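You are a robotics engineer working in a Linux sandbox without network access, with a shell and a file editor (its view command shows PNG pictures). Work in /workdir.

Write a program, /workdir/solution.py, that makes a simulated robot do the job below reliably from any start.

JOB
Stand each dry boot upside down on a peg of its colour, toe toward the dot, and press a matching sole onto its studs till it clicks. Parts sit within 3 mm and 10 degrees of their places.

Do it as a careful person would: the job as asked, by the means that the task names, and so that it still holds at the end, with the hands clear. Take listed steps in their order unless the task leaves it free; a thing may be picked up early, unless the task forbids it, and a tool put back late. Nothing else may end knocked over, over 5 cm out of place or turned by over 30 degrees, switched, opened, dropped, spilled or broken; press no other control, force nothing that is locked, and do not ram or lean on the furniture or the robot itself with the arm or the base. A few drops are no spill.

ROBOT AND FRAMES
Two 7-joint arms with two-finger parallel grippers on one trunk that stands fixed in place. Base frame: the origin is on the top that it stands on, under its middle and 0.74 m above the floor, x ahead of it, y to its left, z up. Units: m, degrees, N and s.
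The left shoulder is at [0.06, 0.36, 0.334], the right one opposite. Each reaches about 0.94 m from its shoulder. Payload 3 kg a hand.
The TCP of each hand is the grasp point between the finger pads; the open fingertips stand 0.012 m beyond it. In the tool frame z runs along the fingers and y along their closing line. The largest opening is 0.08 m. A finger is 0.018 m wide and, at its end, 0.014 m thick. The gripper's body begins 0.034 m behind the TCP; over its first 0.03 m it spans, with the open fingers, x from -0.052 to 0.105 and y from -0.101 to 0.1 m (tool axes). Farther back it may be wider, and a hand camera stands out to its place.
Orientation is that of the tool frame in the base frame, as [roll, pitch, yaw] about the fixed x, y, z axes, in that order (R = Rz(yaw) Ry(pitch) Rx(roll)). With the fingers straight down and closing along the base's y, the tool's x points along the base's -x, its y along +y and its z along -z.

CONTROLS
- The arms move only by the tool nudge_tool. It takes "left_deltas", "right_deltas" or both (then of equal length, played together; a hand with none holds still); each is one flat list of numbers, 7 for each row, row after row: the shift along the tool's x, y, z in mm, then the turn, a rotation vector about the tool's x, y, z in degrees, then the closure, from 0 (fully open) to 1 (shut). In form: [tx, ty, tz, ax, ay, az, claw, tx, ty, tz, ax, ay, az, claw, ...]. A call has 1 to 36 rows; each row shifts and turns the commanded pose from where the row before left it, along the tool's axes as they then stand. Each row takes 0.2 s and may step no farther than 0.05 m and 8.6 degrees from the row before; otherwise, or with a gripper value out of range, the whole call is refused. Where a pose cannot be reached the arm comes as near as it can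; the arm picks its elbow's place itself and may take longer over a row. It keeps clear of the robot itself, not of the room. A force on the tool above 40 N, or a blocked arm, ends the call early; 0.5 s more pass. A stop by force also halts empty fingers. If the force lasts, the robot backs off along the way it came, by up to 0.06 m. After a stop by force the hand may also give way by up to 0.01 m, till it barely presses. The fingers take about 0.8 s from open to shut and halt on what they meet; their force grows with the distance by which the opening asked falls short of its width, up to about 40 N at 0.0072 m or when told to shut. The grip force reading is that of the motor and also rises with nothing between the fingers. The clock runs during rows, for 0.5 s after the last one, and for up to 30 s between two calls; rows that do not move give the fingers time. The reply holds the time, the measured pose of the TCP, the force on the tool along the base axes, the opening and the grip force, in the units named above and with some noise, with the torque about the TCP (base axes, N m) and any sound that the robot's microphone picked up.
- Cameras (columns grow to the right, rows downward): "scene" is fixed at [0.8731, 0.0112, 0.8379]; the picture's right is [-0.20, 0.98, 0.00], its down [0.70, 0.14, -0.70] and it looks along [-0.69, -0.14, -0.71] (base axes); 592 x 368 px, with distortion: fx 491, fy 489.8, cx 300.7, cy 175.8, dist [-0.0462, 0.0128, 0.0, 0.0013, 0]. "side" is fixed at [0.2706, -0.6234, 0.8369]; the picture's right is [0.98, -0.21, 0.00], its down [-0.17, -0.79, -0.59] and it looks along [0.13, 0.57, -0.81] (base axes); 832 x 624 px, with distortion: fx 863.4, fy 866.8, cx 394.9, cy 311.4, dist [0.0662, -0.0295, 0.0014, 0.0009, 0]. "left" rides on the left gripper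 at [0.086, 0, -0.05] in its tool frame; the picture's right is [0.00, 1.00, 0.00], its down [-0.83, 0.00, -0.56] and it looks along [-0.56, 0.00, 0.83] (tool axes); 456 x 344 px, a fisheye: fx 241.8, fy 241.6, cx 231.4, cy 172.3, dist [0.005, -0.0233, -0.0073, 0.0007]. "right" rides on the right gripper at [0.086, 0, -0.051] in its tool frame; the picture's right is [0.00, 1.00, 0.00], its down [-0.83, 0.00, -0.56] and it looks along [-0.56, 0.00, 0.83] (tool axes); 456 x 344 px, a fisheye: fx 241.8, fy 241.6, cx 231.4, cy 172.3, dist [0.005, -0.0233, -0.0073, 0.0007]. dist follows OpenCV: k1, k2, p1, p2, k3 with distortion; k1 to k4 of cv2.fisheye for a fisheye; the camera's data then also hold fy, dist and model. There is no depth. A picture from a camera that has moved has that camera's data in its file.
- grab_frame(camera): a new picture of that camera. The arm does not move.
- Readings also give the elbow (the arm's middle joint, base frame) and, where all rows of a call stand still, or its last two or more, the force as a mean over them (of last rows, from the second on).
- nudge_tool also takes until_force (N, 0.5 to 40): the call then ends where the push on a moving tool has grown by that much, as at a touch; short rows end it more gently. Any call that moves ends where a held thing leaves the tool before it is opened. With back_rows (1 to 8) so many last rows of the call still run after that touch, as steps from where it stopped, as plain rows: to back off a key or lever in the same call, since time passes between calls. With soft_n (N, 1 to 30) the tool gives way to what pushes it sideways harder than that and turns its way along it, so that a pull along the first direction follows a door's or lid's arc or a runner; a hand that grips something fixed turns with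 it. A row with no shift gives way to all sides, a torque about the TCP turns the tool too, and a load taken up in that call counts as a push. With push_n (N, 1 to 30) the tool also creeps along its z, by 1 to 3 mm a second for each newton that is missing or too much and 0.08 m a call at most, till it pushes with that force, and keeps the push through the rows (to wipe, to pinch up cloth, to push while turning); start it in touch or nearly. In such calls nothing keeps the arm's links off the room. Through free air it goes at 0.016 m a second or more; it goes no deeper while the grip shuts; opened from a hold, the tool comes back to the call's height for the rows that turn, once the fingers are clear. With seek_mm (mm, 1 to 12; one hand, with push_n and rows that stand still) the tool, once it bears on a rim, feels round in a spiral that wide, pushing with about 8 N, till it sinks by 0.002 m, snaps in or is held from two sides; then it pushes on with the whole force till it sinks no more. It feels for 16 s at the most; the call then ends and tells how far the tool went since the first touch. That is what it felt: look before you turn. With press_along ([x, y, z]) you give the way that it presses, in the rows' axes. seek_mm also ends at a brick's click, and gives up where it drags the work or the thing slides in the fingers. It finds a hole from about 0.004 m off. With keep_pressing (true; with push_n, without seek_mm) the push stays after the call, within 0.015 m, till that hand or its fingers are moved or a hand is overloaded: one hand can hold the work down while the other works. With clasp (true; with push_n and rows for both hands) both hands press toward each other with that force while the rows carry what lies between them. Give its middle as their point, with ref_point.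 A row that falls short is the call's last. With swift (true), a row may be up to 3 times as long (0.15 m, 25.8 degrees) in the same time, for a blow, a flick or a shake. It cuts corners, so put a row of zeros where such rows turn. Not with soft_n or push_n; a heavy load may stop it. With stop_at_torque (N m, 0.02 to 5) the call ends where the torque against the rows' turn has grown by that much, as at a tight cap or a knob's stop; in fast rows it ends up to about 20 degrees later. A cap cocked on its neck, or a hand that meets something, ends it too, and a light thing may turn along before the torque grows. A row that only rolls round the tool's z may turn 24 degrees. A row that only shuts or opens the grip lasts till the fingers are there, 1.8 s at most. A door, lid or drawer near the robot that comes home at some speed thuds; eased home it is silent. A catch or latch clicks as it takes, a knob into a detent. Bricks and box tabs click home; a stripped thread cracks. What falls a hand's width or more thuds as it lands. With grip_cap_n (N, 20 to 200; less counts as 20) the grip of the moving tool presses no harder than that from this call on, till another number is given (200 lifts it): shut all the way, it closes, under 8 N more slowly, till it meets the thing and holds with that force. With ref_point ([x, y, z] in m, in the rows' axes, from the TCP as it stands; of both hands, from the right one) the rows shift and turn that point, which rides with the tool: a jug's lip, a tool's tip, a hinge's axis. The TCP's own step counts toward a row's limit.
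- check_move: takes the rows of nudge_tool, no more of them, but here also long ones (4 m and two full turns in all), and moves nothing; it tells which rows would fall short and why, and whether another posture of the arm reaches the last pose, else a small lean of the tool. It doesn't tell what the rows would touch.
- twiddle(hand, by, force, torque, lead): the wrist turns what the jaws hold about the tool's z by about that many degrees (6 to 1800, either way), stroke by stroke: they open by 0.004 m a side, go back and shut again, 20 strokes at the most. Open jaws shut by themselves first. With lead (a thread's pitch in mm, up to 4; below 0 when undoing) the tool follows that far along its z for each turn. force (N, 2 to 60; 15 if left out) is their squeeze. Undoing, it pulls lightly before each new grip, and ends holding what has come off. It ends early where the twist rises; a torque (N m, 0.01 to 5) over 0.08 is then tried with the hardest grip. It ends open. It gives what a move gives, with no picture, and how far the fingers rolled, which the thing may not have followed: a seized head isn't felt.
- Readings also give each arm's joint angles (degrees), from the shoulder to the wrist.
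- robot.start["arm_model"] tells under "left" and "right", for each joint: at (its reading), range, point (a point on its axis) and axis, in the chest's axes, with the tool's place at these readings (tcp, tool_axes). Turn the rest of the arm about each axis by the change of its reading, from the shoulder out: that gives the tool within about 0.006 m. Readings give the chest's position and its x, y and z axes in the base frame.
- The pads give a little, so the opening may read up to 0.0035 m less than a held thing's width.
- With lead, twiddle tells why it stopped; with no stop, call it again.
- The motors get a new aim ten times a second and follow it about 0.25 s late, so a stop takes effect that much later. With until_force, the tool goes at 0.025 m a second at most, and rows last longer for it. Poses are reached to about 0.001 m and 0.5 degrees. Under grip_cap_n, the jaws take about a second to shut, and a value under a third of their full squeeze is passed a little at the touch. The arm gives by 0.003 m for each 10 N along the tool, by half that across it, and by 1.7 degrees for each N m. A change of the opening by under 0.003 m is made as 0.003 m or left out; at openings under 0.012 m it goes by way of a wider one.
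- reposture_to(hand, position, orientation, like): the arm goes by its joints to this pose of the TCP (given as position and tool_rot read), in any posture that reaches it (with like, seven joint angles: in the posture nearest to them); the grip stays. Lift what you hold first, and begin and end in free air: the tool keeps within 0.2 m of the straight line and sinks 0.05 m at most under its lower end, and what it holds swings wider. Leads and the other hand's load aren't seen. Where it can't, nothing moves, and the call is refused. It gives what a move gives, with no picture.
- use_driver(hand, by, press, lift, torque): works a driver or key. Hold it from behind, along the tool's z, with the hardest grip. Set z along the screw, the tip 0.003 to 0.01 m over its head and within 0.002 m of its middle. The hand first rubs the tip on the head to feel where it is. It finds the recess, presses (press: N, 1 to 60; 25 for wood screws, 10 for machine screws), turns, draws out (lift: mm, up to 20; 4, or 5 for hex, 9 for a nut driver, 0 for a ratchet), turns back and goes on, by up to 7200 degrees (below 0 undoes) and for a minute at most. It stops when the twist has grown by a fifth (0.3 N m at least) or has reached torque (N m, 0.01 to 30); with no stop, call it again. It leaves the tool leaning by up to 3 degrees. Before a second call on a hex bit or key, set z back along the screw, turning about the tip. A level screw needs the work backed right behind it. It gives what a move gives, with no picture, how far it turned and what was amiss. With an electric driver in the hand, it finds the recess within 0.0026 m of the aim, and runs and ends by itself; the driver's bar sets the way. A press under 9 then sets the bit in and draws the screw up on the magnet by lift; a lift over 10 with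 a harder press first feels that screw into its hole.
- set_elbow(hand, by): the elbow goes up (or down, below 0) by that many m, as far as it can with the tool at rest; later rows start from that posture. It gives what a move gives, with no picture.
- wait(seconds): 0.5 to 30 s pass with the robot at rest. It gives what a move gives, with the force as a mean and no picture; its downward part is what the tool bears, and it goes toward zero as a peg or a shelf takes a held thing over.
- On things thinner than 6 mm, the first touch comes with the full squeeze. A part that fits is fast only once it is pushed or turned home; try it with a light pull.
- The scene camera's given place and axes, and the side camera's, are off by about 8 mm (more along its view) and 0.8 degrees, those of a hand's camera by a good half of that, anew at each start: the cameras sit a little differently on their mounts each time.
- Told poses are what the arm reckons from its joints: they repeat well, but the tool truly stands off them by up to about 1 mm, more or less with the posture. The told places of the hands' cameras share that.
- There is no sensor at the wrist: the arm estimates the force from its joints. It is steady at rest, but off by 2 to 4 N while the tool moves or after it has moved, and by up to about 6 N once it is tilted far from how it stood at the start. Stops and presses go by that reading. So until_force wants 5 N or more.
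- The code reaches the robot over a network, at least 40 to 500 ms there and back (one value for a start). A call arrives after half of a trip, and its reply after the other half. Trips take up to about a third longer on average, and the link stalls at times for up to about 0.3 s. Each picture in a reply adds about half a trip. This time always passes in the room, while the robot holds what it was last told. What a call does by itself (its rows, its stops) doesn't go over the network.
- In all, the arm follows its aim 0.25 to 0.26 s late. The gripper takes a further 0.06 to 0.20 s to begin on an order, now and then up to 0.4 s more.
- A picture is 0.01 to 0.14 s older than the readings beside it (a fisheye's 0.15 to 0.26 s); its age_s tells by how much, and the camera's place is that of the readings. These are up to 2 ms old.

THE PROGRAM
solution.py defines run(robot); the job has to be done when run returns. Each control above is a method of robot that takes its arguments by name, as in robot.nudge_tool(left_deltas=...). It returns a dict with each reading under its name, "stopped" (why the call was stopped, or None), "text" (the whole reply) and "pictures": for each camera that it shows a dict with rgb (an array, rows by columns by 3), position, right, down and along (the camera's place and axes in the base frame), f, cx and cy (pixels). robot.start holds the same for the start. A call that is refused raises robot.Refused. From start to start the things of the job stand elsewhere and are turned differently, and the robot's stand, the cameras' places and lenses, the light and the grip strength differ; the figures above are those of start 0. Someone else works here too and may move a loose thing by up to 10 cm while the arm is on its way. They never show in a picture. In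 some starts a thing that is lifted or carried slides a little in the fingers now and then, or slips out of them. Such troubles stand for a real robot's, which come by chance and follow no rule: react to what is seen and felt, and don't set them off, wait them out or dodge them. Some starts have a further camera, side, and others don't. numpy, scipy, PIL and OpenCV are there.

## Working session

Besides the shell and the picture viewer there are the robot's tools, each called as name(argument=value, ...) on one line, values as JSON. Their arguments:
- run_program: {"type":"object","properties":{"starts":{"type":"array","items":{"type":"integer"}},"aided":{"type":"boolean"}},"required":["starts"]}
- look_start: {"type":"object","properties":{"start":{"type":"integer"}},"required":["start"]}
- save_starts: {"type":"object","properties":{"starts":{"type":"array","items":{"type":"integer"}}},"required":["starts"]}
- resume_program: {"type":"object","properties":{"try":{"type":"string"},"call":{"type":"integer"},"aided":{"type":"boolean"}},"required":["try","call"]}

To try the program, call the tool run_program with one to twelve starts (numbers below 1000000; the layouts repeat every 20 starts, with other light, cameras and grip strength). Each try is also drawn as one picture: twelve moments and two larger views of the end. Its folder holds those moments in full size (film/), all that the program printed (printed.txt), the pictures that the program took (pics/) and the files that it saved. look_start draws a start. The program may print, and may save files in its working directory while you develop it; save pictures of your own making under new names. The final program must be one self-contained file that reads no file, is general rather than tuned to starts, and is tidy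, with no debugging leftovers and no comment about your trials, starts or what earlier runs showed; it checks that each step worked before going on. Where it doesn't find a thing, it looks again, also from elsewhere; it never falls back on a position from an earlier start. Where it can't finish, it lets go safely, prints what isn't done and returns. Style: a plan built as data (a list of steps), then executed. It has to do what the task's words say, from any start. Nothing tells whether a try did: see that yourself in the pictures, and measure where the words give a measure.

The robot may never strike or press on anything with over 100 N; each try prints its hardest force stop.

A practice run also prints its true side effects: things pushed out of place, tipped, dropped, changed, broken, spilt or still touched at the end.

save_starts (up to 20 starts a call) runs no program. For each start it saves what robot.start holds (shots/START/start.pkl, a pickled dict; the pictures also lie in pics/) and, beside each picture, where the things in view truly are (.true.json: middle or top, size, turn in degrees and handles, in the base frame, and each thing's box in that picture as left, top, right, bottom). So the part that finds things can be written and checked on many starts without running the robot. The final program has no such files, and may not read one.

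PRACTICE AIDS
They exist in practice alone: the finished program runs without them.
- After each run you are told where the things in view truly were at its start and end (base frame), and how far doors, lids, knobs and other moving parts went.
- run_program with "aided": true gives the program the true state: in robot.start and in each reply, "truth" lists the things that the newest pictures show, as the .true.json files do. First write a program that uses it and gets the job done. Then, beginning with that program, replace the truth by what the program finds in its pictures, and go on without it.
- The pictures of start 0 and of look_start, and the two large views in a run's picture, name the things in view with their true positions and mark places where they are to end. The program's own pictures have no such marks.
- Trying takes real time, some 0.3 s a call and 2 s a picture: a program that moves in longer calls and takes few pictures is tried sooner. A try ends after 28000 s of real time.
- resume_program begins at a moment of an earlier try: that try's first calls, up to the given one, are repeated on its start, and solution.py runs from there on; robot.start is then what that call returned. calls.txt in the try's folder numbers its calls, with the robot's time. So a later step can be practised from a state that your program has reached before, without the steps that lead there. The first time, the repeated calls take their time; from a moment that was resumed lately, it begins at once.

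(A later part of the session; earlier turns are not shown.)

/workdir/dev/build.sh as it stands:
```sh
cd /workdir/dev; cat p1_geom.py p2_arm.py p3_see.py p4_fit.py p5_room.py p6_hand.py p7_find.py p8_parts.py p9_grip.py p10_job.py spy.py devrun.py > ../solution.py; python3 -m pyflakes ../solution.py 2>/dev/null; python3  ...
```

```bash
cd /workdir; cat dev/p7_find.py dev/p8_parts.py dev/p9_grip.py
```

```text
# ---------------------------------------------------------------- finding the mat, the block and its marks

PLAN_CORNER, PLAN_GRAIN, PLAN_SIZE = np.array([0.0, -0.55]), 0.002, (320, 550)
DOT_RADIUS, RING_RADIUS = 0.005, 0.008
MARKS = [(np.array([x, y, 0]), radius) for x, radius in ((DOT_X, DOT_RADIUS), (PEG_X, RING_RADIUS)) for y in PEG_YS]


def balance(camera, views):
    """Take the mat, the one big bluish thing before the robot, for the camera's grey."""
    tints = []
    for view in views:
        pixels = view.project(np.mgrid[0.16:0.5:0.005, -0.3:0.3:0.005, MAT_TOP:1].reshape(3, -1).T)[None]
        tints.append(sample(view.raw_tint, pixels)[0][sample(view.free, pixels)[0] > 0])
    tints = np.vstack(tints)
    camera.white = np.median(tints[tints[:, 1] > np.percentile(tints[:, 1], 85) - 0.05], 0)


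def ground_plan(views, colour, z):
    """Seen from above, how much each place at a height has a colour, as a mean over the views."""
    grid = np.mgrid[:PLAN_SIZE[0], :PLAN_SIZE[1]].transpose(1, 2, 0) * PLAN_GRAIN + PLAN_CORNER
    grid = np.dstack([grid, np.full(PLAN_SIZE, z)])
    total, count = 0, 1e-3
    for view in views:
        pixels = view.project(grid)
        weight = sample(view.free, pixels) / np.sum((grid - view.eye) ** 2, -1) ** 2
        total, count = total + weight * sample(view.likeness(colour), pixels), count + weight
    return (total / count).astype(np.float32)


def on_plan(plan, points):
    return sample(plan, (points[..., 1::-1] - PLAN_CORNER[::-1]) / PLAN_GRAIN)


def best_overlay(layers, pose):
    """The level pose near a given one at which weighted points score highest on their plans, and that score."""
    steps = np.mgrid[-3:4, -3:4, -3:4].reshape(3, -1).T
    for size in (0.004, 0.0015, 0.0005):
        poses = np.array([shifted(pose, [size * x, size * y, 0]) @ frame(turn(Z, 300 * size * yaw)) for x, y, yaw in steps])
        score = sum(on_plan(plan, carry_balls(poses, points)) @ points[:, 3] for plan, points in layers)
        pose = poses[score.argmax()]
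    return pose, score.max()


def border(half):
    """Points just within a rectangle's sides, weighing 1 in all, and just without, weighing -1."""
    corners = np.array([[1, 1, 0], [1, -1, 0], [-1, -1, 0], [-1, 1, 0], [1, 1, 0]])
    return np.vstack([balls(a * np.r_[half + out, 0], b * np.r_[half + out, 0], -np.sign(out) / 160, 20)
                      for out in (-0.004, -0.0015, 0.0015, 0.004) for a, b in zip(corners, corners[1:])])


def rectangle(plan, half, z):
    """The middle and the turn at which a rectangle best fills a patch of the plan, with y along its length."""
    size = int(2.4 * half.max() / PLAN_GRAIN) | 1
    offsets = (np.mgrid[:size, :size].transpose(1, 2, 0) - size // 2) * PLAN_GRAIN
    found = []
    for yaw in range(-90, 90, 5):
        beyond = (np.abs(offsets @ turn(Z, yaw)[:2, :2]) - half).max(-1)
        inside, around = beyond < 0, (beyond > 0) & (beyond < 0.02)
        score = cv2.filter2D(plan, -1, (inside / inside.sum() - around / around.sum()).astype(np.float32), borderType=cv2.BORDER_CONSTANT)
        place = np.array(np.unravel_index(score.argmax(), score.shape)) * PLAN_GRAIN + PLAN_CORNER
        found.append((score.max(), frame(turn(Z, yaw), np.r_[place, z])))
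    return max(found, key=lambda option: option[0])[1]


def find_mat(views):
    plan = np.maximum(ground_plan(views, "mat", MAT_TOP), ground_plan(views, "blue", MAT_TOP))
    pose, score = best_overlay([(plan, border(MAT_HALF))], rectangle(plan, MAT_HALF, MAT_TOP))
    if score < 0.3:
        raise Trouble("the mat was not found")
    return pose


def rough_blocks(views):
    """The two frames, half a turn apart, that the block may have."""
    wood, blue, pink = (ground_plan(views, colour, BLOCK_TOP) for colour in ("wood", "blue", "pink"))
    marked = cv2.GaussianBlur(np.maximum(blue, pink), (0, 0), 1.5)
    spots = np.array([np.r_[centre, 0.25] for centre, _ in MARKS])
    pose, score = best_overlay([(wood, border(BLOCK_HALF)), (marked, spots)], rectangle(wood, BLOCK_HALF, BLOCK_TOP))
    if score < 0.3:
        raise Trouble("the peg block was not found")
    return [pose, pose @ frame(turn(Z, 180), (PEG_X + DOT_X) * X)]


def peg_colours(block, views):
    dots = carry(block, [[DOT_X, y, 0] for y in PEG_YS])
    bluer = sum(sample(view.likeness("blue") - view.likeness("pink"), view.project(dots)[None])[0] for view in views)
    return ["blue" if value > 0 else "pink" for value in bluer]


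def strongest(view, likeness, centre, reach):
    """The middle of the strongest spot within reach of a level place."""
    offsets = np.mgrid[-24:25, -24:25, 0:1][..., 0].transpose(1, 2, 0) * 0.001
    patch = cv2.GaussianBlur(sample(likeness, view.project(centre + offsets)), (0, 0), 4)
    patch = patch * (np.linalg.norm(offsets, axis=-1) < reach)
    return centre + offsets.reshape(-1, 3)[patch.argmax()] if patch.max() > 0.15 else centre


def fit_marks(block, views, marks=MARKS, camera=None, yaw_spread=5.0):
    """Fit the block's frame, and the camera's mount if one is given, to the rims of the dots and rings.

    Returns the frame and, for each mark, the share of its rim that lies where it should."""
    start, values = block, np.zeros(11)
    spread = np.r_[0.01, 0.01, 0.001 if camera else 0.0004, math.radians(yaw_spread), 0.0003, [0.006] * 3, [0.01] * 3]
    free = 11 if camera else 5

    def place(values):
        if camera:
            camera.mount = camera.told_mount @ twist(values[5:])
        return shifted(start, values[:3]) @ twist([0, 0, 0, 0, 0, values[3]])

    def misses(values, rims):
        block = place(values)
        return np.concatenate([np.linalg.norm(view.on_level(pixels, block[2, 3]) - carry(block, centres), axis=1) - radii - values[4]
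                               for view, pixels, centres, radii, _ in rims])

    likenesses = [view.likeness("mark") for view in views]
    for reach, scale in ((0.004, 0.006), (0.004, 0.0015), (0.002, 0.0004), (0.0012, 0.0003)):
        rims = []
        for view, likeness in zip(views, likenesses):
            centres = [carry(block, centre) for centre, _ in marks]
            if camera and scale > 0.005:
                coloured = np.maximum(view.likeness("blue"), view.likeness("pink"))
                centres = [strongest(view, coloured, centre, 0.017) for centre in centres]
            found = [view.disc_edges(likeness, centre, mark[1], reach) for centre, mark in zip(centres, marks)]
            index = np.repeat(np.arange(len(marks)), [len(pixels) for pixels in found])
            rims.append((view, np.vstack(found), np.array([mark[0] for mark in marks])[index],
                         np.array([mark[1] for mark in marks])[index], index))
        if sum(len(rim[1]) for rim in rims) < 12:
            return start, np.zeros(len(marks))

        def residuals(some):
            miss = misses(np.r_[some, values[free:]], rims) / scale
            return np.r_[miss / np.sqrt(1 + miss ** 2), some / spread[:free]]

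        values[:free] = least_squares(residuals, values[:free], x_scale=spread[:free], max_nfev=20).x
        block = place(values)
    fitting = np.abs(misses(values, rims)) < 0.0006
    return block, np.bincount(np.concatenate([rim[4] for rim in rims]), fitting, len(marks)) / (28 * len(views))


# ---------------------------------------------------------------- finding the loose parts

LIKELY, SURE = 0.3, 0.5


def nearest_views(views, room, point, count=3):
    """The views, nearest first, in which nothing hides a place."""
    mounted = room.outline([part for part in room.parts if part.peg is not None])

    def open_to(view):
        line = point + np.arange(0.008, 0.2, 0.004)[:, None] * unit(view.eye - point)
        hidden = min(room.fixed_distance(line).min(), ball_distance(line, mounted).min()) < 0
        return not hidden and view.sees(point + 0.008 * np.vstack([np.eye(3), -np.eye(3)])).all()

    return sorted(filter(open_to, views), key=lambda view: np.linalg.norm(view.eye - point))[:count]


def sightings(kind, views, room):
    """Places with a spot of about the part's colour and size, the plainest first."""
    plan = ground_plan(views, kind.colour, 0.016 if kind.is_boot else 0.009)
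    spots = cv2.GaussianBlur(plan, (0, 0), 3.5) - cv2.GaussianBlur(plan, (0, 0), 11)
    peaks = np.argwhere((spots == cv2.dilate(spots, np.ones((17, 17)))) & (spots > 0.1))
    places = [np.r_[peak * PLAN_GRAIN + PLAN_CORNER, 0] for peak in sorted(peaks, key=lambda peak: -spots[tuple(peak)])]
    places = [place + (room.support(place) + 0.008) * Z for place in places]
    return [place for place in places if room.fixed_distance(place) > 0 and np.hypot(place[0] - 0.06, abs(place[1]) - 0.36) > 0.08]


def spread_at_rest(pose, across, height, tilt, yaw):
    """A prior's spread in the part's axes, from that in the room's."""
    upward = pose[2, :3] ** 2
    return np.r_[across + (height - across) * upward, tilt + (yaw - tilt) * upward]


def standing_out(kind, pose, views):
    """How much more the part's outline holds of its colour than a band round it does."""
    values = []
    for view in views:
        mask, likeness = kind.silhouette(pose, view), view.likeness(kind.colour)
        away = cv2.distanceTransform(1 - mask, cv2.DIST_L2, 3)
        band = (away > 1.5) & (away < 2 + 0.005 / view.pixel_size(pose[:3, 3])) & (view.free > 0)
        if band.any() and (mask * view.free).any():
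            values.append(likeness[mask * view.free > 0].mean() - likeness[band].mean())
    return np.mean(values) if values else 0.0


def identify(kind, place, views, room):
    """The pose of a part that rests near a place, from trying every way it can lie, and how well it fits."""
    likenesses = [view.likeness(kind.colour).astype(np.float32) for view in views]
    shifts = np.mgrid[-3:4, -3:4, 0:1].reshape(3, -1).T * 0.003
    yaws, found = np.arange(0, 360, 15), []
    for rest in kind.rests:
        height = room.support(place) - kind.lowest(frame(rest, -rest @ kind.middle))
        rots = turn(Z, yaws) @ rest
        points = ((kind.filling - kind.middle) @ rots.transpose(0, 2, 1))[:, None] + (shifts + [*place[:2], height])[:, None]
        score = sum(sample(likeness, view.project(points.reshape(-1, len(kind.filling), 3))).mean(1)
                    for view, likeness in zip(views, likenesses)).reshape(len(yaws), -1)
        best = score.max(1).argmax()
        far = np.abs((yaws - yaws[best] + 180) % 360 - 180) > 80
        for index in (best, (score.max(1) * far).argmax()):
            start = frame(rots[index], shifts[score[index].argmax()] + [*place[:2], height] - rots[index] @ kind.middle)
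            found.append(fit(kind, start, spread_at_rest(start, 6, 3, 8, 15), views, 0.005))
    pose, quality = max(found, key=lambda option: option[1])
    pose, quality = max([(pose, quality)] + [fit(kind, start, spread_at_rest(start, 3, 3, 8, 8), views) for start in likes(kind, pose)],
                        key=lambda option: option[1])
    return pose, quality * ramp(standing_out(kind, pose, views), 0.1, 0.4)


def likes(kind, pose):
    """A pose, and those in which a sole has nearly the same outline."""
    if kind.is_boot:
        return [pose]
    middle = frame(pos=0.0036 * Z)
    return [pose] + [pose @ middle @ frame(turn(axis, 180)) @ inverse(middle) for axis in (X, Y, Z)]


def laid_flat(kind, pose, room):
    """The pose set down on the top beneath it, if it is all but there."""
    middle = carry(pose, kind.middle)
    level = room.support(middle)
    if not kind.is_boot and pose[2, 2] > math.cos(math.radians(9)) and abs(pose[2, 3] - level) < 0.003:
        return frame(turn(Z, heading(pose[:3, 0])), np.r_[pose[:2, 3], level])
    sunk = level - kind.lowest(pose)
    return shifted(pose, sunk * Z) if 0 < sunk < 0.003 else pose


def take_stock(room, views, near=None):
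    """Bring the list of loose parts up to date; those near the given place are measured anew."""
    for part in room.loose():
        seen = nearest_views(views, room, part.middle, 2)
        again = near is not None and np.linalg.norm(part.middle - near) < 0.02
        if again or seen and standing_out(part.kind, part.pose, seen) < 0.15:
            room.parts.remove(part)
    for kind in KINDS:
        for place in sightings(kind, views, room)[:5]:
            seen = nearest_views(views, room, place)
            if not seen or any(np.linalg.norm(part.middle - place) < 0.016 for part in room.loose(kind)):
                continue
            pose, quality = identify(kind, place, seen, room)
            part = Part(kind, laid_flat(kind, pose, room), quality)
            if quality > LIKELY and not any(np.linalg.norm(part.middle - old.middle) < 0.012 for old in room.loose(kind)):
                room.parts.append(part)


# ---------------------------------------------------------------- grips, and which hand uses which

Grip = collections.namedtuple("Grip", "pose width cost")
Pick = collections.namedtuple("Pick", "merit hand grip joints")
STUD = 0.005
SEAT = {BLUE: 0.0563, PINK: 0.0520}


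def final_grip(kind):
    """The grip by the sides in which a part goes onto its place, the camera behind the heel."""
    if kind.is_boot:
        return Grip(frame(turn(Z, 180), [kind.joints.mean(), 0, -0.001]), kind.width, 0)
    return Grip(frame(DOWN, [-0.001, 0, 0.0135]), kind.width, 0)


@functools.lru_cache(None)
def all_grips(kind):
    """Grips from every side, as the tool's pose in the part's frame."""
    if kind.is_boot:
        shaft, foot = 1.42 * kind.width * Z, kind.joints.mean() * X + 0.005 * Z
        closings = [(X, shaft, kind.width + 0.0015, 0), (Y, shaft, kind.width, 5), (Y, foot, kind.width, 5),
                    (X, foot, 1.96 * kind.width, 25), (Z, (kind.height - STUD) / 2 * Z, kind.height + STUD, 50)]
        depths = (0.0045, 0.008)
    else:
        closings = [(Y, 0.0036 * Z, kind.width, 0), (X, 0.0036 * Z, kind.length, 20)]
        depths = (0.003, 0.007, 0.0099, 0.0115)
    grips = []
    for (axis, middle, width, cost), sign, angle in itertools.product(closings, (1, -1), range(0, 360, 15)):
        along = turn(axis, angle) @ np.roll(axis, 1)
        rot = np.c_[np.cross(sign * axis, along), sign * axis, along]
        for depth, aside in itertools.product(depths, (0, 0.005, -0.005)):
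            pose = frame(rot, middle - rot @ [aside, 0, depth])
            outline = carry_balls(pose, np.vstack([hand_outline(width + 2 * PLAY), finger_balls(width + 0.003)]))
            if (kind.distance(outline[:, :3]) - outline[:, 3]).min() > 0.0003:
                grips.append(Grip(pose, width, cost + 1500 * abs(aside) + 2e5 * (depth - 0.004) ** 2))
    return grips


@functools.lru_cache(None)
def giving_grips(kind):
    """The grips that leave room for the other hand to take the part by its final grip."""
    final = final_grip(kind)
    taker = np.vstack([carry_balls(backed(final.pose, back), hand_outline(final.width + 3 * PLAY)) for back in (0, 0.02)])
    grips = []
    for grip in all_grips(kind):
        giver = carry_balls(grip.pose, hand_outline(grip.width + 2 * PLAY))
        room = (ball_distance(giver[:, :3], taker) - giver[:, 3]).min()
        body = (ball_distance(giver[:len(HAND_BALLS), :3], taker) - HAND_BALLS[:, 3]).min()
        if room > 0.002 and body > 0.006:
            grips.append(grip._replace(cost=grip.cost + 1500 * max(0.018 - body, 0)))
    return grips


def above(tool, back=0.05):
    """From a grip's pose, the pose at which the camera and not the fingers stands over the part."""
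    return tool @ frame(pos=[-0.068, 0, -back])


def plan_picks(hands, part, grips, count=1):
    """The best ways to take a part up by one of the grips, as many for each hand as asked."""
    tools = np.array([part.pose @ grip.pose for grip in grips])
    costs = np.array([grip.cost for grip in grips]) + 0.4 * np.degrees(np.arccos(np.clip(-tools[:, 2, 2], -1, 1)))
    picks = []
    for hand in hands:
        found, tried = [], set()
        for width in {grip.width for grip in grips}:
            planner = hand.planner_alone(hand_outline(width + 2 * PLAY), [part])
            chosen = np.flatnonzero([grip.width == width for grip in grips] & (tools[:, 2, 2] < -0.6))
            if len(chosen):
                room = np.min([planner.hand_clearance(backed(tools[chosen], back)) for back in (0, 0.01, 0.02, 0.04)], 0)
                found += [(costs[index], index, planner) for index in chosen[room > 0.0006]]
        own = []
        for cost, index, planner in sorted(found, key=lambda option: option[:2]):
            way = tuple(np.round(tools[index, :3, :3].ravel(), 2))
            if way in tried or sum(pick.merit > BEST_MERIT - cost for pick in own) >= count:
                continue
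            tried.add(way)
            reached = planner.follow([backed(tools[index], 0.04), tools[index], shifted(tools[index], 0.06 * Z)])
            if reached:
                own.append(Pick(reached[0] - cost, hand, grips[index], reached[1][0]))
        picks += sorted(own, key=lambda pick: -pick.merit)[:count]
    return sorted(picks, key=lambda pick: -pick.merit)


def place_for(room, kind, peg):
    """The pose in which a part is to end at a peg."""
    if kind.is_boot:
        return room.peg(peg) @ frame(turn(X, 180), SEAT[kind] * Z)
    boot = BOOT_FOR[room.colours[peg]]
    return room.peg(peg) @ frame(pos=[boot.joints.mean() - kind.joints.mean(), 0, SEAT[boot]])


def plan_peg(hand, kind, pegs):
    """The merit and number of the peg that a hand serves best with a part in its final grip, or None."""
    room, grip, found = hand.cell.room, final_grip(kind), []
    for peg in pegs:
        tool = place_for(room, kind, peg) @ grip.pose
        planner = hand.planner_alone(hand_outline(grip.width), [part for part in room.parts if part.peg == peg])
        reached = planner.follow([backed(tool, 0.06), tool])
        if reached and planner.follow([above(tool, 0.06)]):
            found.append((reached[0], peg))
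    return max(found, default=None)


def plan_meeting(giver, kind, hold, width):
    """Where a part that one hand holds can be handed over: its pose there and both arms' joint angles, or None."""
    taker, grip, mat = giver.other, final_grip(kind), giver.cell.room.mat
    to_giver, to_taker = -hold[2, :3], -grip.pose[:3, 2]
    across = unit(to_giver - to_taker) * giver.side
    upward = unit(to_giver + to_taker + 0.01 * np.cross(across, X + Y + Z))
    upward = unit(upward - (upward @ across) * across)
    level = np.array([np.cross(across, upward), across, upward])
    rolls = (0, 20, -20) if to_giver @ to_taker > -0.8 else range(0, 360, 45)
    best = None
    for (forward, height), roll, yaw in itertools.product(((0.05, 0.15), (0.09, 0.19), (0.15, 0.2)), rolls, (0, 25, -25)):
        pose = frame(turn(Z, yaw) @ turn(Y, roll) @ level, [mat[0, 3] + forward, mat[1, 3] / 2, height])
        giving, taking = pose @ inverse(hold), pose @ grip.pose
        planner = giver.planner_alone(hand_outline(width, (kind, hold)))
        gives = planner.hand_clearance(giving) > 0.015 and planner.follow([giving, backed(giving, 0.06)])
        if not gives:
            continue
        planner = taker.planner(hand_outline(grip.width + 3 * PLAY), giver.outline(gives[1][0], hand_outline(width)))
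        takes = planner.follow([backed(taking, 0.05), taking])
        if takes and (best is None or min(gives[0], takes[0]) - 100 * forward > best[0]):
            best = min(gives[0], takes[0]) - 100 * forward, pose, gives[1][0], takes[1][0]
            if best[0] > GOOD_MERIT:
                break
    return best and best[1:]


def plan_fetch(cell, part, pegs):
    """How to get a part into its final grip from where it lies: the pick, whether it is then handed over, and the peg."""
    kind, found = part.kind, []
    at_peg = {hand: plan_peg(hand, kind, pegs) for hand in cell.hands}
    if kind.is_boot or part.pose[2, 2] > 0.999:
        for pick in plan_picks([hand for hand in cell.hands if at_peg[hand]], part, [final_grip(kind)]):
            found.append((min(pick.merit, at_peg[pick.hand][0]), pick, False, at_peg[pick.hand][1]))
    if not found and (kind.is_boot or part.pose[2, 2] < 0.5):
        for pick in plan_picks([hand for hand in cell.hands if at_peg[hand.other]], part, giving_grips(kind)):
            found.append((min(pick.merit, at_peg[pick.hand.other][0]), pick, True, at_peg[pick.hand.other][1]))
    for _, pick, handed, peg in sorted(found, key=lambda option: -option[0]):
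        if not handed or plan_meeting(pick.hand, kind, inverse(pick.grip.pose), pick.grip.width):
            return pick, handed, peg
    return None


def plan_put_down(hand, kind, hold, width, pegs=()):
    """A free place on the mat for a held part, if possible one from which it can be fetched: its pose and the joints."""
    cell, room = hand.cell, hand.cell.room
    spots = [carry(room.mat, [x, y, 0]) for x in (0.055, 0.0, -0.055) for y in np.arange(-0.21, 0.22, 0.035)]
    spots = [spot for spot in spots if room.clearance(np.r_[spot + 0.04 * Z, 0.0][None]) > 0.038 - 0.007
             and ball_distance(spot, room.outline(room.loose())) > 0.045]
    spots.sort(key=lambda spot: np.linalg.norm(spot[:2] - [0.4, 0.04 * hand.side]))
    rest = max(kind.rests, key=lambda rest: -(rest @ hold[2, :3])[2])
    planner, found = hand.planner_alone(hand_outline(width + 2 * PLAY)), []
    for spot, yaw in itertools.product(spots[:8], range(0, 360, 45)):
        pose = frame(turn(Z, yaw) @ rest, spot - turn(Z, yaw) @ rest @ kind.middle)
        pose = shifted(pose, (MAT_TOP - kind.lowest(pose)) * Z)
        tool = pose @ inverse(hold)
        tool = shifted(tool, np.clip(0.001 - planner.hand_clearance(tool), 0, 0.004) * Z)
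        reached = planner.follow([shifted(tool, 0.06 * Z), tool, backed(tool, 0.04)], hand.joints)
        if reached:
            found.append((reached[0], pose, tool, reached[1][0]))
    found.sort(key=lambda option: -option[0])
    handy = (option for option in found[:12] if pegs and plan_fetch(cell, Part(kind, option[1]), pegs))
    best = next(handy, found[0] if found else None)
    return best and best[2:]
```

```bash
cd /workdir; cat dev/p10_job.py dev/spy.py dev/devrun.py dev/data.py dev/mont.py dev/a8.py
```

```text
# ---------------------------------------------------------------- looking

AZIMUTHS = (0, 40, -40, 80, -80, 120, -120, 180)


def overview(cell, round_number=0):
    """Pictures of the whole table from both hands; later rounds take them from elsewhere."""
    swing, views = (0, 40, -40)[round_number % 3], []
    for hand in cell.hands:
        if not hand.part and hand.opening < 0.07:
            hand.open(WIDEST)
        for x, y, azimuth, elevation in ((0.42, 0.25, 130, 70), (0.20, 0.25, 180, 50), (0.25, 0.04, 180, 60), (0.25, 0.0, 70, 65)):
            views += hand.view([viewpoint(np.array([x, y * hand.side, 0]), 0.34, (azimuth + swing + more) * -hand.side, elevation)
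                                for more in (0, 25, -25, 50, -50)])
    return views


def block_views(hand, block, ways):
    return [view for azimuth, elevation, distance in ways for view in hand.view(
        [viewpoint(block[:3, 3], distance + back, (azimuth + more) * -hand.side, elevation)
         for back in (0, 0.05) for more in (0, 20, -20, 40, -40)])]


def set_up(cell):
    """Find the mat and the block, fit each camera's mount on the block's marks, and find the parts."""
    room = cell.room
    views = overview(cell, cell.rounds)
    cell.rounds += 1
    for hand in cell.hands:
        balance(hand.camera, [view for view in views if view.camera is hand.camera])
    room.mat, guesses = find_mat(views), rough_blocks(views)
    room.block, blocks = guesses[0], []
    for hand in cell.hands[::-1]:
        close = block_views(hand, room.block, ((180, 62, 0.2), (120, 86, 0.17), (70, 64, 0.18), (0, 88, 0.16), (0, 62, 0.19), (-60, 75, 0.17)))
        fits = []
        for guess in guesses:
            hand.camera.mount = hand.camera.told_mount
            block, shares = fit_marks(guess, close, camera=hand.camera)
            fits.append((shares.mean(), block, hand.camera.mount))
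        share, block, hand.camera.mount = max(fits, key=lambda option: option[0])
        if share < 0.6 or len(close) < 4:
            raise Trouble(f"the {hand.name} camera did not see the block's marks well")
        guesses, room.colours = [block], peg_colours(block, close)
        blocks.append(block)
        views += close
    room.block = frame(blocks[1][:3, :3], np.r_[(blocks[0][:2, 3] + blocks[1][:2, 3]) / 2, BLOCK_TOP])
    room.mat = find_mat(views)
    take_stock(room, views)


def inspect(cell, place):
    """Two close pictures of a place, by the hand that gets at it best."""
    def poses(azimuths, elevation):
        return [viewpoint(place, distance, azimuth, elevation) for distance in (0.15, 0.21) for azimuth in azimuths]

    options = [(hand.best_view(poses(AZIMUTHS, 60)), hand) for hand in cell.hands]
    options = sorted([option for option in options if option[0]], key=lambda option: -option[0][0])
    for (_, pose, _), hand in options:
        azimuth = heading(-pose[:3, 0])
        views = hand.view([pose]) + hand.view(poses(azimuth + np.array([60, -60, 30, -30, 0, 90, -90]), 76))
        if len(nearest_views(views, cell.room, place)) < 2:
            views += hand.view(poses(azimuth + np.array([180, 135, -135, 90, -90]), 85))
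        if nearest_views(views, cell.room, place):
            return views
    return []


def locate(cell, kind):
    """A loose part of a kind, just seen from close by."""
    room = cell.room
    for search in range(4):
        if search:
            take_stock(room, overview(cell, cell.rounds))
            cell.rounds += 1
        for _ in range(4):
            if not room.loose(kind):
                break
            guess = max(room.loose(kind), key=lambda part: part.quality - np.linalg.norm(part.middle - room.mat[:3, 3]))
            take_stock(room, inspect(cell, guess.middle), guess.middle)
            for part in room.loose(kind):
                if np.linalg.norm(part.middle - guess.middle) < 0.03:
                    if part.quality > SURE:
                        return part
                    room.parts.remove(part)
    raise Trouble(f"no loose {kind.name} was found")


def find_block_again(cell, views, peg):
    """Measure the block as the hand at work sees it; if it is gone from its place, search for it."""
    room = cell.room
    taken = {part.peg for part in room.parts}
    marks = [MARKS[peg], MARKS[peg + 4]] + [MARKS[index] for index in range(8) if index % 4 not in taken | {peg}]
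    block, shares = fit_marks(room.block, views, marks, yaw_spread=2.0)
    if shares[:2].sum() < 0.6:
        raise Trouble("the block is not where it was")
    room.move_block(block)


# ---------------------------------------------------------------- taking up, handing over, putting down

GRIP_FORCE = {True: 30, False: 200}


def pick_up(pick, part):
    """Take a last look at a part, grip it and lift it."""
    hand, grip, kind, room = pick.hand, pick.grip, part.kind, pick.hand.cell.room
    hand.other.park()
    hand.open(grip.width + 2 * PLAY)
    tool = part.pose @ grip.pose
    top = hand.planner().follow([above(tool)], pick.joints)
    views = hand.view([above(tool)], pick.joints) if top and np.abs(top[1][0] - pick.joints).max() < 60 else []
    hand.go(backed(tool, 0.04), pick.joints)
    views.append(hand.look())
    flat = not kind.is_boot and part.pose[2, 2] > 0.999
    spread = spread_at_rest(part.pose, 2, 0.7, 0.1 if flat else 2, 4)
    pose, quality = fit(kind, part.pose, spread, views)
    turned = not kind.is_boot and fit(kind, likes(kind, pose)[3], spread, views)[1] > quality + 0.03
    if quality < SURE or turned or gap(pose, part.pose)[0] > 0.005:
        raise Trouble(f"the {kind.name} does not lie as it did")
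    part.pose = pose
    tool = pose @ grip.pose
    sunk = np.clip(0.0008 - hand.planner(skip=[part]).hand_clearance(tool), 0, 0.0015)
    hand.settle(backed(tool, 0.012), 0.001)
    hand.settle(shifted(tool, sunk * Z), 0.0005, 0.006)
    hand.take(part, grip.width, GRIP_FORCE[kind.is_boot])
    hand.hold = centred(hand.hold, grip)
    hand.move(shifted(hand.pose, 0.06 * Z), 0.012)
    check_hold(hand, hand.look())


def centred(hold, grip):
    """A part's pose in the hand once the fingers have shut and squared it."""
    off = untwist(hold @ grip.pose)
    return twist(off * [1, 0, 1, 1, 1, 0]) @ inverse(grip.pose)


def check_hold(hand, view):
    """See how the part lies in the fingers; tells by how much (m, degrees) it has slid."""
    kind, before = hand.part.kind, view.tool @ hand.hold
    closing = hand.hold[1, :3] ** 2
    pose, quality = fit(kind, before, np.r_[2 - 1.7 * closing, 1.5 + 4.5 * closing], [view])
    slid = gap(before, pose)
    TRACE("hold", hand.name, kind.name, round(quality, 2), untwist(inverse(before) @ pose) * [1000, 1000, 1000, 57.3, 57.3, 57.3], hand=hand)
    return slid


def hand_over(giver):
    """Pass the held part to the other hand, which takes it by its final grip."""
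    taker, part = giver.other, giver.part
    kind, grip = part.kind, final_grip(part.kind)
    meeting = plan_meeting(giver, kind, giver.hold, giver.grip_width)
    if not meeting:
        raise Trouble("no place was found to hand the part over")
    pose, giver_joints, taker_joints = meeting
    giver.go(pose @ inverse(giver.hold), giver_joints)
    taker.open(grip.width + 3 * PLAY)
    part.pose = giver.pose @ giver.hold
    views, planner = [], taker.planner()
    for tool in (above(part.pose @ grip.pose, 0.07), backed(part.pose @ grip.pose, 0.05)):
        reached = planner.follow([tool], taker_joints, pull=3)
        if reached:
            taker.go(tool, reached[1][0])
            views.append(taker.look())
    before = part.pose
    part.pose, quality = fit(kind, part.pose, (3, 3, 3, 5, 5, 5), views)
    TRACE("meet", len(views), round(quality, 2), untwist(inverse(before) @ part.pose) * [1000, 1000, 1000, 57.3, 57.3, 57.3])
    if quality < 0.45:
        raise Trouble(f"the {kind.name} was not seen well in the {giver.name} hand")
    taker.settle(backed(part.pose @ grip.pose, 0.02), 0.001)
    taker.settle(part.pose @ grip.pose, 0.0006, 0.006)
    taker.take(part, grip.width, GRIP_FORCE[kind.is_boot])
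    taker.hold = centred(taker.hold, grip)
    giver.release()
    giver.move(backed(giver.pose, 0.06), 0.012)
    check_hold(taker, taker.look())
    giver.park()


def put_down(hand, pegs=()):
    """Lay the held part on a free place of the mat."""
    hand.other.park()
    found = plan_put_down(hand, hand.part.kind, hand.hold, hand.grip_width, pegs)
    if not found:
        raise Trouble(f"no place was found for the {hand.part.kind.name}")
    tool, joints = found
    hand.go(shifted(tool, 0.06 * Z), joints)
    hand.settle(shifted(tool, 0.012 * Z), 0.001)
    hand.move(tool, 0.002, until_force=6)
    hand.cell.room.parts.append(hand.release())
    hand.move(backed(hand.pose, 0.04), 0.012)


def fetch(cell, kind, pegs):
    """Get a loose part into a hand that can bring it to one of the pegs; returns that hand and peg."""
    for _ in range(4):
        part = locate(cell, kind)
        plan = plan_fetch(cell, part, pegs)
        TRACE("plan", kind.name, round(part.quality, 2), part.middle, part.pose[2, :3], plan and (plan[0].hand.name, round(plan[0].merit), round(plan[0].grip.cost), plan[0].joints.round(), plan[1:]))
        if plan:
            pick, handed, peg = plan
            pick_up(pick, part)
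            if not handed:
                return pick.hand, peg
            hand_over(pick.hand)
            if kind.is_boot:
                return pick.hand.other, peg
            put_down(pick.hand.other, pegs)
            continue
        picks = plan_picks(cell.hands, part, all_grips(kind), 3)
        pick = next((pick for pick in picks if plan_put_down(pick.hand, kind, inverse(pick.grip.pose), pick.grip.width)), None)
        if pick is None:
            raise Trouble(f"neither hand gets at the {kind.name}")
        TRACE("relocate", pick.hand.name, round(pick.merit), round(pick.grip.cost), pick.grip.width, pick.joints.round())
        pick_up(pick, part)
        put_down(pick.hand, pegs)
    raise Trouble(f"the {kind.name} could not be brought into a good grip")


# ---------------------------------------------------------------- the job's steps

HOVER = 0.06
STILL = [np.zeros(6)] * 8


def views_at_peg(hand, place):
    """Pictures from right over a peg and from the pose at which the held part hovers over it."""
    hover = shifted(place, HOVER * Z) @ inverse(hand.hold)
    reached = hand.planner().follow([hover, shifted(hover, -0.03 * Z)], hand.joints, pull=0.05)
    if not reached:
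        raise NoWay(f"the {hand.name} hand does not get to the peg")
    views = hand.view([above(hover, 0), above(hover, 0.03)], reached[1][0])
    hand.go(hover, reached[1][0])
    return views + [hand.look()]


def lower_onto_peg(hand, peg, feel):
    """Lower the held boot over a peg; tells whether it went down to its seat."""
    room, kind = hand.cell.room, hand.part.kind
    views = views_at_peg(hand, place_for(room, kind, peg))
    check_hold(hand, views[-1])
    find_block_again(hand.cell, views, peg)
    place = place_for(room, kind, peg)
    seat = place @ inverse(hand.hold)
    entry = PEG_TOP + kind.height - place[2, 3]
    hand.settle(shifted(seat, (entry + 0.004) * Z), 0.0004)
    hand.move(shifted(seat, -0.008 * Z), 0.002, until_force=6)
    TRACE("boot down", ((hand.pose[:3, 3] - seat[:3, 3]) * 1000), hand.reading("contact_force"), hand=hand)
    if feel and hand.pose[2, 3] > seat[2, 3] + entry / 2:
        hand.order(STILL, push_n=8, seek_mm=4)
    if hand.pose[2, 3] < seat[2, 3] + 0.004:
        return True
    hand.move(shifted(hand.pose, 0.04 * Z), 0.006)
    return False


def leave_peg(hand, peg):
    """Let go of a part that sits at its peg, and draw the hand back."""
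    hand.move(shifted(hand.pose, 0.002 * Z))
    part = hand.release(0.0035)
    part.peg = peg
    hand.cell.room.parts.append(part)
    hand.move(shifted(hand.pose, 0.045 * Z), 0.008)
    return part


def is_in_place(room, part, views):
    """Measure a mounted part, and tell whether it sits as it should."""
    place = place_for(room, part.kind, part.peg)
    pose, quality = fit(part.kind, place, (2, 2, 2, 4, 4, 6), views)
    distance, angle = gap(place, pose)
    TRACE("in place", part.kind.name, round(quality, 2), untwist(inverse(place) @ pose) * [1000, 1000, 1000, 57.3, 57.3, 57.3])
    part.pose = pose
    return quality > 0.35 and distance < 0.005 and angle < 10


def stand_boot(cell, colour, count):
    """See to it that so many boots of a colour stand on their pegs."""
    room, kind = cell.room, BOOT_FOR[colour]
    if len(room.mounted(kind)) >= count:
        return
    hand, peg = fetch(cell, kind, [peg for peg in range(4) if room.colours[peg] == colour and peg not in room.mounted(kind)])
    if not any(lower_onto_peg(hand, peg, feel) for feel in (False, True, True)):
        raise Trouble(f"the {kind.name} does not go onto its peg")
    part = leave_peg(hand, peg)
    views = [hand.look()] + hand.view([above(hand.pose, 0.01)], hand.joints)
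    if not is_in_place(room, part, views):
        part.peg = None
        raise Trouble(f"the {kind.name} does not stand on its peg")


def find_studs(boot, view):
    """The middles of a standing boot's two studs, from a picture taken over them; None if they are not seen."""
    likeness, studs = 1 - view.likeness(boot.kind.colour), []
    for x in boot.kind.joints:
        centre = carry(boot.pose, [x, 0, -0.0025])
        for reach in (0.002, 0.001):
            rim = view.on_level(view.disc_edges(likeness, centre, 0.002, reach), centre[2])
            if len(rim) < 14:
                return None
            circle = least_squares(lambda c: np.linalg.norm(1000 * (rim - centre)[:, :2] - c[:2], axis=1) - c[2],
                                   [0, 0, 2], loss="cauchy", f_scale=0.2).x
            centre = centre + np.r_[circle[:2], 0] / 1000
        TRACE("stud", len(rim), circle[2].round(2), carry(inverse(boot.pose), centre) * 1000)
        studs.append(centre)
    span = np.linalg.norm(studs[1] - studs[0]) - np.ptp(boot.kind.joints)
    return studs if abs(span) < 0.001 else None


def set_on_studs(hand, boot, feel):
    """Set the held sole on a boot's studs and press; tells whether it clicked."""
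    cell, room, kind = hand.cell, hand.cell.room, hand.part.kind
    views = views_at_peg(hand, shifted(place_for(room, kind, boot.peg), -0.025 * Z))
    check_hold(hand, views[-1])
    if not is_in_place(room, boot, views):
        raise Trouble(f"the {boot.kind.name} is not where it was")
    studs = find_studs(boot, views[0]) or carry(boot.pose, np.outer(boot.kind.joints, X) - 0.0025 * Z)
    rot = turn(Z, heading(studs[1] - studs[0]))
    seat = frame(rot, np.mean(studs, 0) - 0.0025 * Z - rot @ (kind.joints.mean() * X)) @ inverse(hand.hold)
    hand.settle(shifted(seat, (STUD + 0.008) * Z), 0.001)
    hand.settle(shifted(seat, (STUD + 0.002) * Z), 0.00025)
    TRACE("over studs", ((hand.pose[:3, 3] - seat[:3, 3]) * 1000), hand=hand)
    cell.heard.clear()
    hand.order(STILL, push_n=7)
    TRACE("touch", ((hand.pose[:3, 3] - seat[:3, 3]) * 1000), hand.reading("contact_force"), hand=hand)
    if feel and hand.pose[2, 3] > seat[2, 3] + 0.003:
        hand.order(STILL, push_n=12, seek_mm=3)
        TRACE("seek", ((hand.pose[:3, 3] - seat[:3, 3]) * 1000), hand.reading("contact_force"), hand=hand)
    for force in (13, 19, 25, 30):
        if any(cell.heard) or hand.pose[2, 3] > seat[2, 3] + 0.003:
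            break
        hand.order(STILL, push_n=force)
        TRACE("push", force, ((hand.pose[:3, 3] - seat[:3, 3]) * 1000), hand.reading("contact_force"), hand=hand)
    if any(cell.heard):
        return True
    hand.move(shifted(hand.pose, 0.04 * Z), 0.005)
    return False


def press_sole(cell, colour, count):
    """See to it that so many boots of a colour have their soles."""
    room, kind = cell.room, SOLE_FOR[colour]
    boots = room.mounted(BOOT_FOR[colour])
    if len(room.mounted(kind)) >= count:
        return
    if len(boots) < count:
        raise Trouble(f"no bare {colour} boot stands on a peg")
    hand, peg = fetch(cell, kind, [peg for peg in boots if peg not in room.mounted(kind)])
    if not any(set_on_studs(hand, boots[peg], feel) for feel in (False, False, True, True)):
        raise Trouble(f"the {kind.name} does not click onto its boot")
    hand.move(shifted(hand.pose, 0.004 * Z))
    part = leave_peg(hand, peg)
    views = [hand.look()] + hand.view([above(hand.pose, 0.01)], hand.joints)
    is_in_place(room, part, views)


def clear_hands(cell):
    """Lay down what the hands hold, and bring both arms out of the way."""
    for hand in cell.hands:
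        if hand.part:
            put_down(hand)
    for hand in cell.hands:
        hand.park()


def recover(cell):
    """After a trouble: draw the hands back from whatever they are near, and lay down what they hold."""
    for hand in cell.hands:
        if hand.planner().hand_clearance(hand.pose) < 0.015:
            hand.move(backed(hand.pose, 0.04), 0.008)
    for hand in cell.hands:
        if hand.part:
            put_down(hand)


Step = collections.namedtuple("Step", "name action arguments")

PLAN = [Step("find the block and the parts", set_up, ())]
PLAN += [Step(f"stand {colour} boot {count} on its peg", stand_boot, (colour, count))
         for colour in ("pink", "blue") for count in (1, 2)]
PLAN += [Step(f"press a sole onto {colour} boot {count}", press_sole, (colour, count))
         for colour in ("pink", "blue") for count in (1, 2)]
PLAN += [Step("clear the hands", clear_hands, ())]


def carry_out(cell, step):
    for _ in range(4):
        try:
            step.action(cell, *step.arguments)
            return True
        except Trouble as trouble:
            print(f"{step.name}: {trouble}")
        try:
            recover(cell)
        except Trouble as trouble:
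            print(f"while making ready again: {trouble}")
    return False


def run(robot):
    cell = Cell(robot)
    undone = [step.name for step in PLAN if not carry_out(cell, step)]
    print("not done: " + "; ".join(undone) if undone else "all done")


import pickle, time
np.set_printoptions(precision=4, suppress=True, linewidth=170)
class Spy:
    def __init__(s, robot):
        s.r = robot; s.start = robot.start; s.Refused = robot.Refused; s.log = []; s.last = robot.start; s.tag = ''; s.times = {}
    def __getattr__(s, name):
        def call(**kw):
            t0 = time.time()
            try: r = getattr(s.r, name)(**kw)
            except s.r.Refused as e:
                if 'hand' in kw: print('   @REFUSED', kw['hand'], np.round(s.last[kw['hand'] + '_joint angles']).tolist(), np.round(kw['like']).tolist(), np.round(kw['position'], 3))
                raise
            s.times.setdefault(name, []).append(time.time() - t0)
            if name == 'grab_frame':
                cam = kw['camera']; d = dict(r['pictures'][cam]); d.update(cam=cam, tag=s.tag, truth=r.get('truth'), t=s.last['t'])
                for h in HANDS:
                    d[h + '_pose'] = frame(Rotation.from_euler('xyz', s.last[h + '_tool_rot'], degrees=True).as_matrix(), s.last[h + '_position'])
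                    d[h + '_opening'] = s.last[h + '_opening']; d[h + '_q'] = np.array(s.last[h + '_joint angles'])
                s.log.append(d)
            elif name != 'check_move':
                s.last = r
                if r['stopped'] or r.get('heard'): print('   @', r['t'], name, r['stopped'], r.get('heard'))
            return r
        return call
    def save(s):
        st = {k: v for k, v in s.start.items() if k != 'text'}
        pickle.dump(dict(start=st, log=s.log), open('log.pkl', 'wb'))
        print('times', {k: (len(v), round(sum(v) / len(v), 2)) for k, v in s.times.items()})
SPY = None
def TRACE(*a, hand=None):
    s = ''
    print(' ', round(SPY.last['t']), len(SPY.log), *[np.round(x, 3 if np.abs(x).max() < 1.01 and len(x) == 3 else 1) if isinstance(x, np.ndarray) else x for x in a], s)
_run = run
def run(robot):
    global SPY
    SPY = Spy(robot)
    try: _run(SPY)
    finally: SPY.save()
import glob,os,sys
P="p1_geom p2_arm p3_see p4_fit p5_room p6_hand p7_find p8_parts p9_grip p10_job".split()
exec(''.join(open(f'/workdir/dev/{p}.py').read() for p in P if os.path.exists(f'/workdir/dev/{p}.py')))
import pickle,time
sys.path.insert(0,'/workdir/dev')
from mont import mont
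np.set_printoptions(precision=4, suppress=True, linewidth=170)
def load(run):
    D=pickle.load(open(f'/workdir/runs/{run}/log.pkl','rb')); L=D['log']
    cell=Cell(type('R',(),{'start':D['start']})())
    truth={}
    for d in L:
        h=cell.hands[HANDS.index(d['cam'])]
        v=View(d,d[d['cam']+'_pose'],d[d['cam']+'_opening'],h.camera); v.tag=d['tag']; v.cam=d['cam']; v.d=d; d['view']=v
        for t in d['truth'] or []: truth[(t['name'],round(t['centre'][0],2),round(t['centre'][1],2))]=t
    return cell,[d['view'] for d in L],list(truth.values())
def loadcal(n):
    cell,V,T=load(f'010_start{n}'); c=pickle.load(open('/workdir/dev/cal10.pkl','rb'))[n]
    for h,(m,w) in zip(cell.hands,c['cams']): h.camera.mount=m; h.camera.white=w
    cell.room.mat,cell.room.block,cell.room.colours=c['mat'],c['block'],c['col']
    return cell,V,T
KIND={k.colour:k for k in KINDS}
def draw(v,kind,pose,size=110,sc=2,edges=True):
    c=v.project(carry(pose,kind.middle))
    im=cv2.getRectSubPix(v.rgb,(size,size),tuple(map(float,c)))
    im=cv2.resize((255*(im/255)**0.8).astype(np.uint8),None,fx=sc,fy=sc,interpolation=cv2.INTER_CUBIC)
    f=lambda p:(p-c)*sc+size*sc/2-0.5
    for h in kind.hulls:
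        cv2.polylines(im,[cv2.convexHull(np.round(16*f(v.project(carry(pose,h)))).astype(np.int32))],True,(255,255,0),1,cv2.LINE_AA,4)
    if edges:
        e,r,_=edge_rays(kind,pose,[v],0.002)
        for p in f(v.project(e+r*0.1)).round().astype(int):
            if 0<=p[0]<size*sc and 0<=p[1]<size*sc: im[p[1],p[0]]=(255,0,0)
    return im
import sys,pickle,cv2,numpy as np
def mont(ims,cols,out,labels=None):
    h=max(i.shape[0] for i in ims); w=max(i.shape[1] for i in ims)
    rows=(len(ims)+cols-1)//cols
    M=np.zeros((rows*h,cols*w,3),np.uint8)
    for k,i in enumerate(ims):
        i=np.ascontiguousarray(i[:,:,::-1])
        cv2.putText(i,str(labels[k]) if labels else str(k),(3,14),0,0.45,(0,255,255),1)
        M[k//cols*h:k//cols*h+i.shape[0],k%cols*w:k%cols*w+i.shape[1]]=i
    cv2.imwrite(out,M)
if __name__=='__main__':
    L=pickle.load(open(sys.argv[1],'rb'))
    idx=eval(sys.argv[2]); cols=int(sys.argv[3]); sc=float(sys.argv[4]) if len(sys.argv)>4 else 1
    crop=eval(sys.argv[5]) if len(sys.argv)>5 else None
    ims=[L[i]['rgb'] for i in idx]
    if crop: ims=[i[crop[1]:crop[3],crop[0]:crop[2]] for i in ims]
    ims=[cv2.resize(i,None,fx=sc,fy=sc,interpolation=cv2.INTER_CUBIC) for i in ims]
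    mont(ims,cols,'/workdir/pics/v.png',[f"{i} {L[i]['tag']}" for i in idx])
exec(open('/workdir/dev/data.py').read())
def TRACE(*a,**k): pass
for k in KINDS:
    t0=time.time(); print(k.name,len(all_grips(k)),len(giving_grips(k)),round(time.time()-t0,1))
for n in (7,0,1,10,13,16):
    cell,V,T=loadcal(n); room=cell.room; t0=time.time()
    take_stock(room,[v for v in V if v.tag in('survey','cal')]); print(n,'stock',len(room.parts),round(time.time()-t0,1))
    for p in list(room.parts):
        t0=time.time(); col=p.kind.colour if p.kind.is_boot else {'black':'blue','brown':'pink'}[p.kind.colour]
        pegs=[i for i in range(4) if room.colours[i]==col]
        plan=plan_fetch(cell,p,pegs)
        s=f"  {p.kind.name} {p.quality:.2f} {p.middle.round(3)} "
        if plan: s+=f"{plan[0].hand.name} m{plan[0].merit:.0f} c{plan[0].grip.cost:.0f} w{plan[0].grip.width:.3f} tilt {math.degrees(math.acos(-(p.pose@plan[0].grip.pose)[2,2])):.0f} {plan[0].joints.round()} {plan[1:]}"
        else:
            picks=plan_picks(cell.hands,p,all_grips(p.kind),3); s+='RELOC '+str([(k.hand.name,round(k.merit),round(k.grip.cost),k.grip.width) for k in picks[:3]])
            if picks: k=picks[0]; r=plan_put_down(k.hand,p.kind,inverse(k.grip.pose),k.grip.width,pegs); s+=str(r and (r[0][:3,3],r[1].round()))
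        print(s,round(time.time()-t0,1))
```

```bash
cd /workdir; bash dev/build.sh
```

```text
(no output)
```

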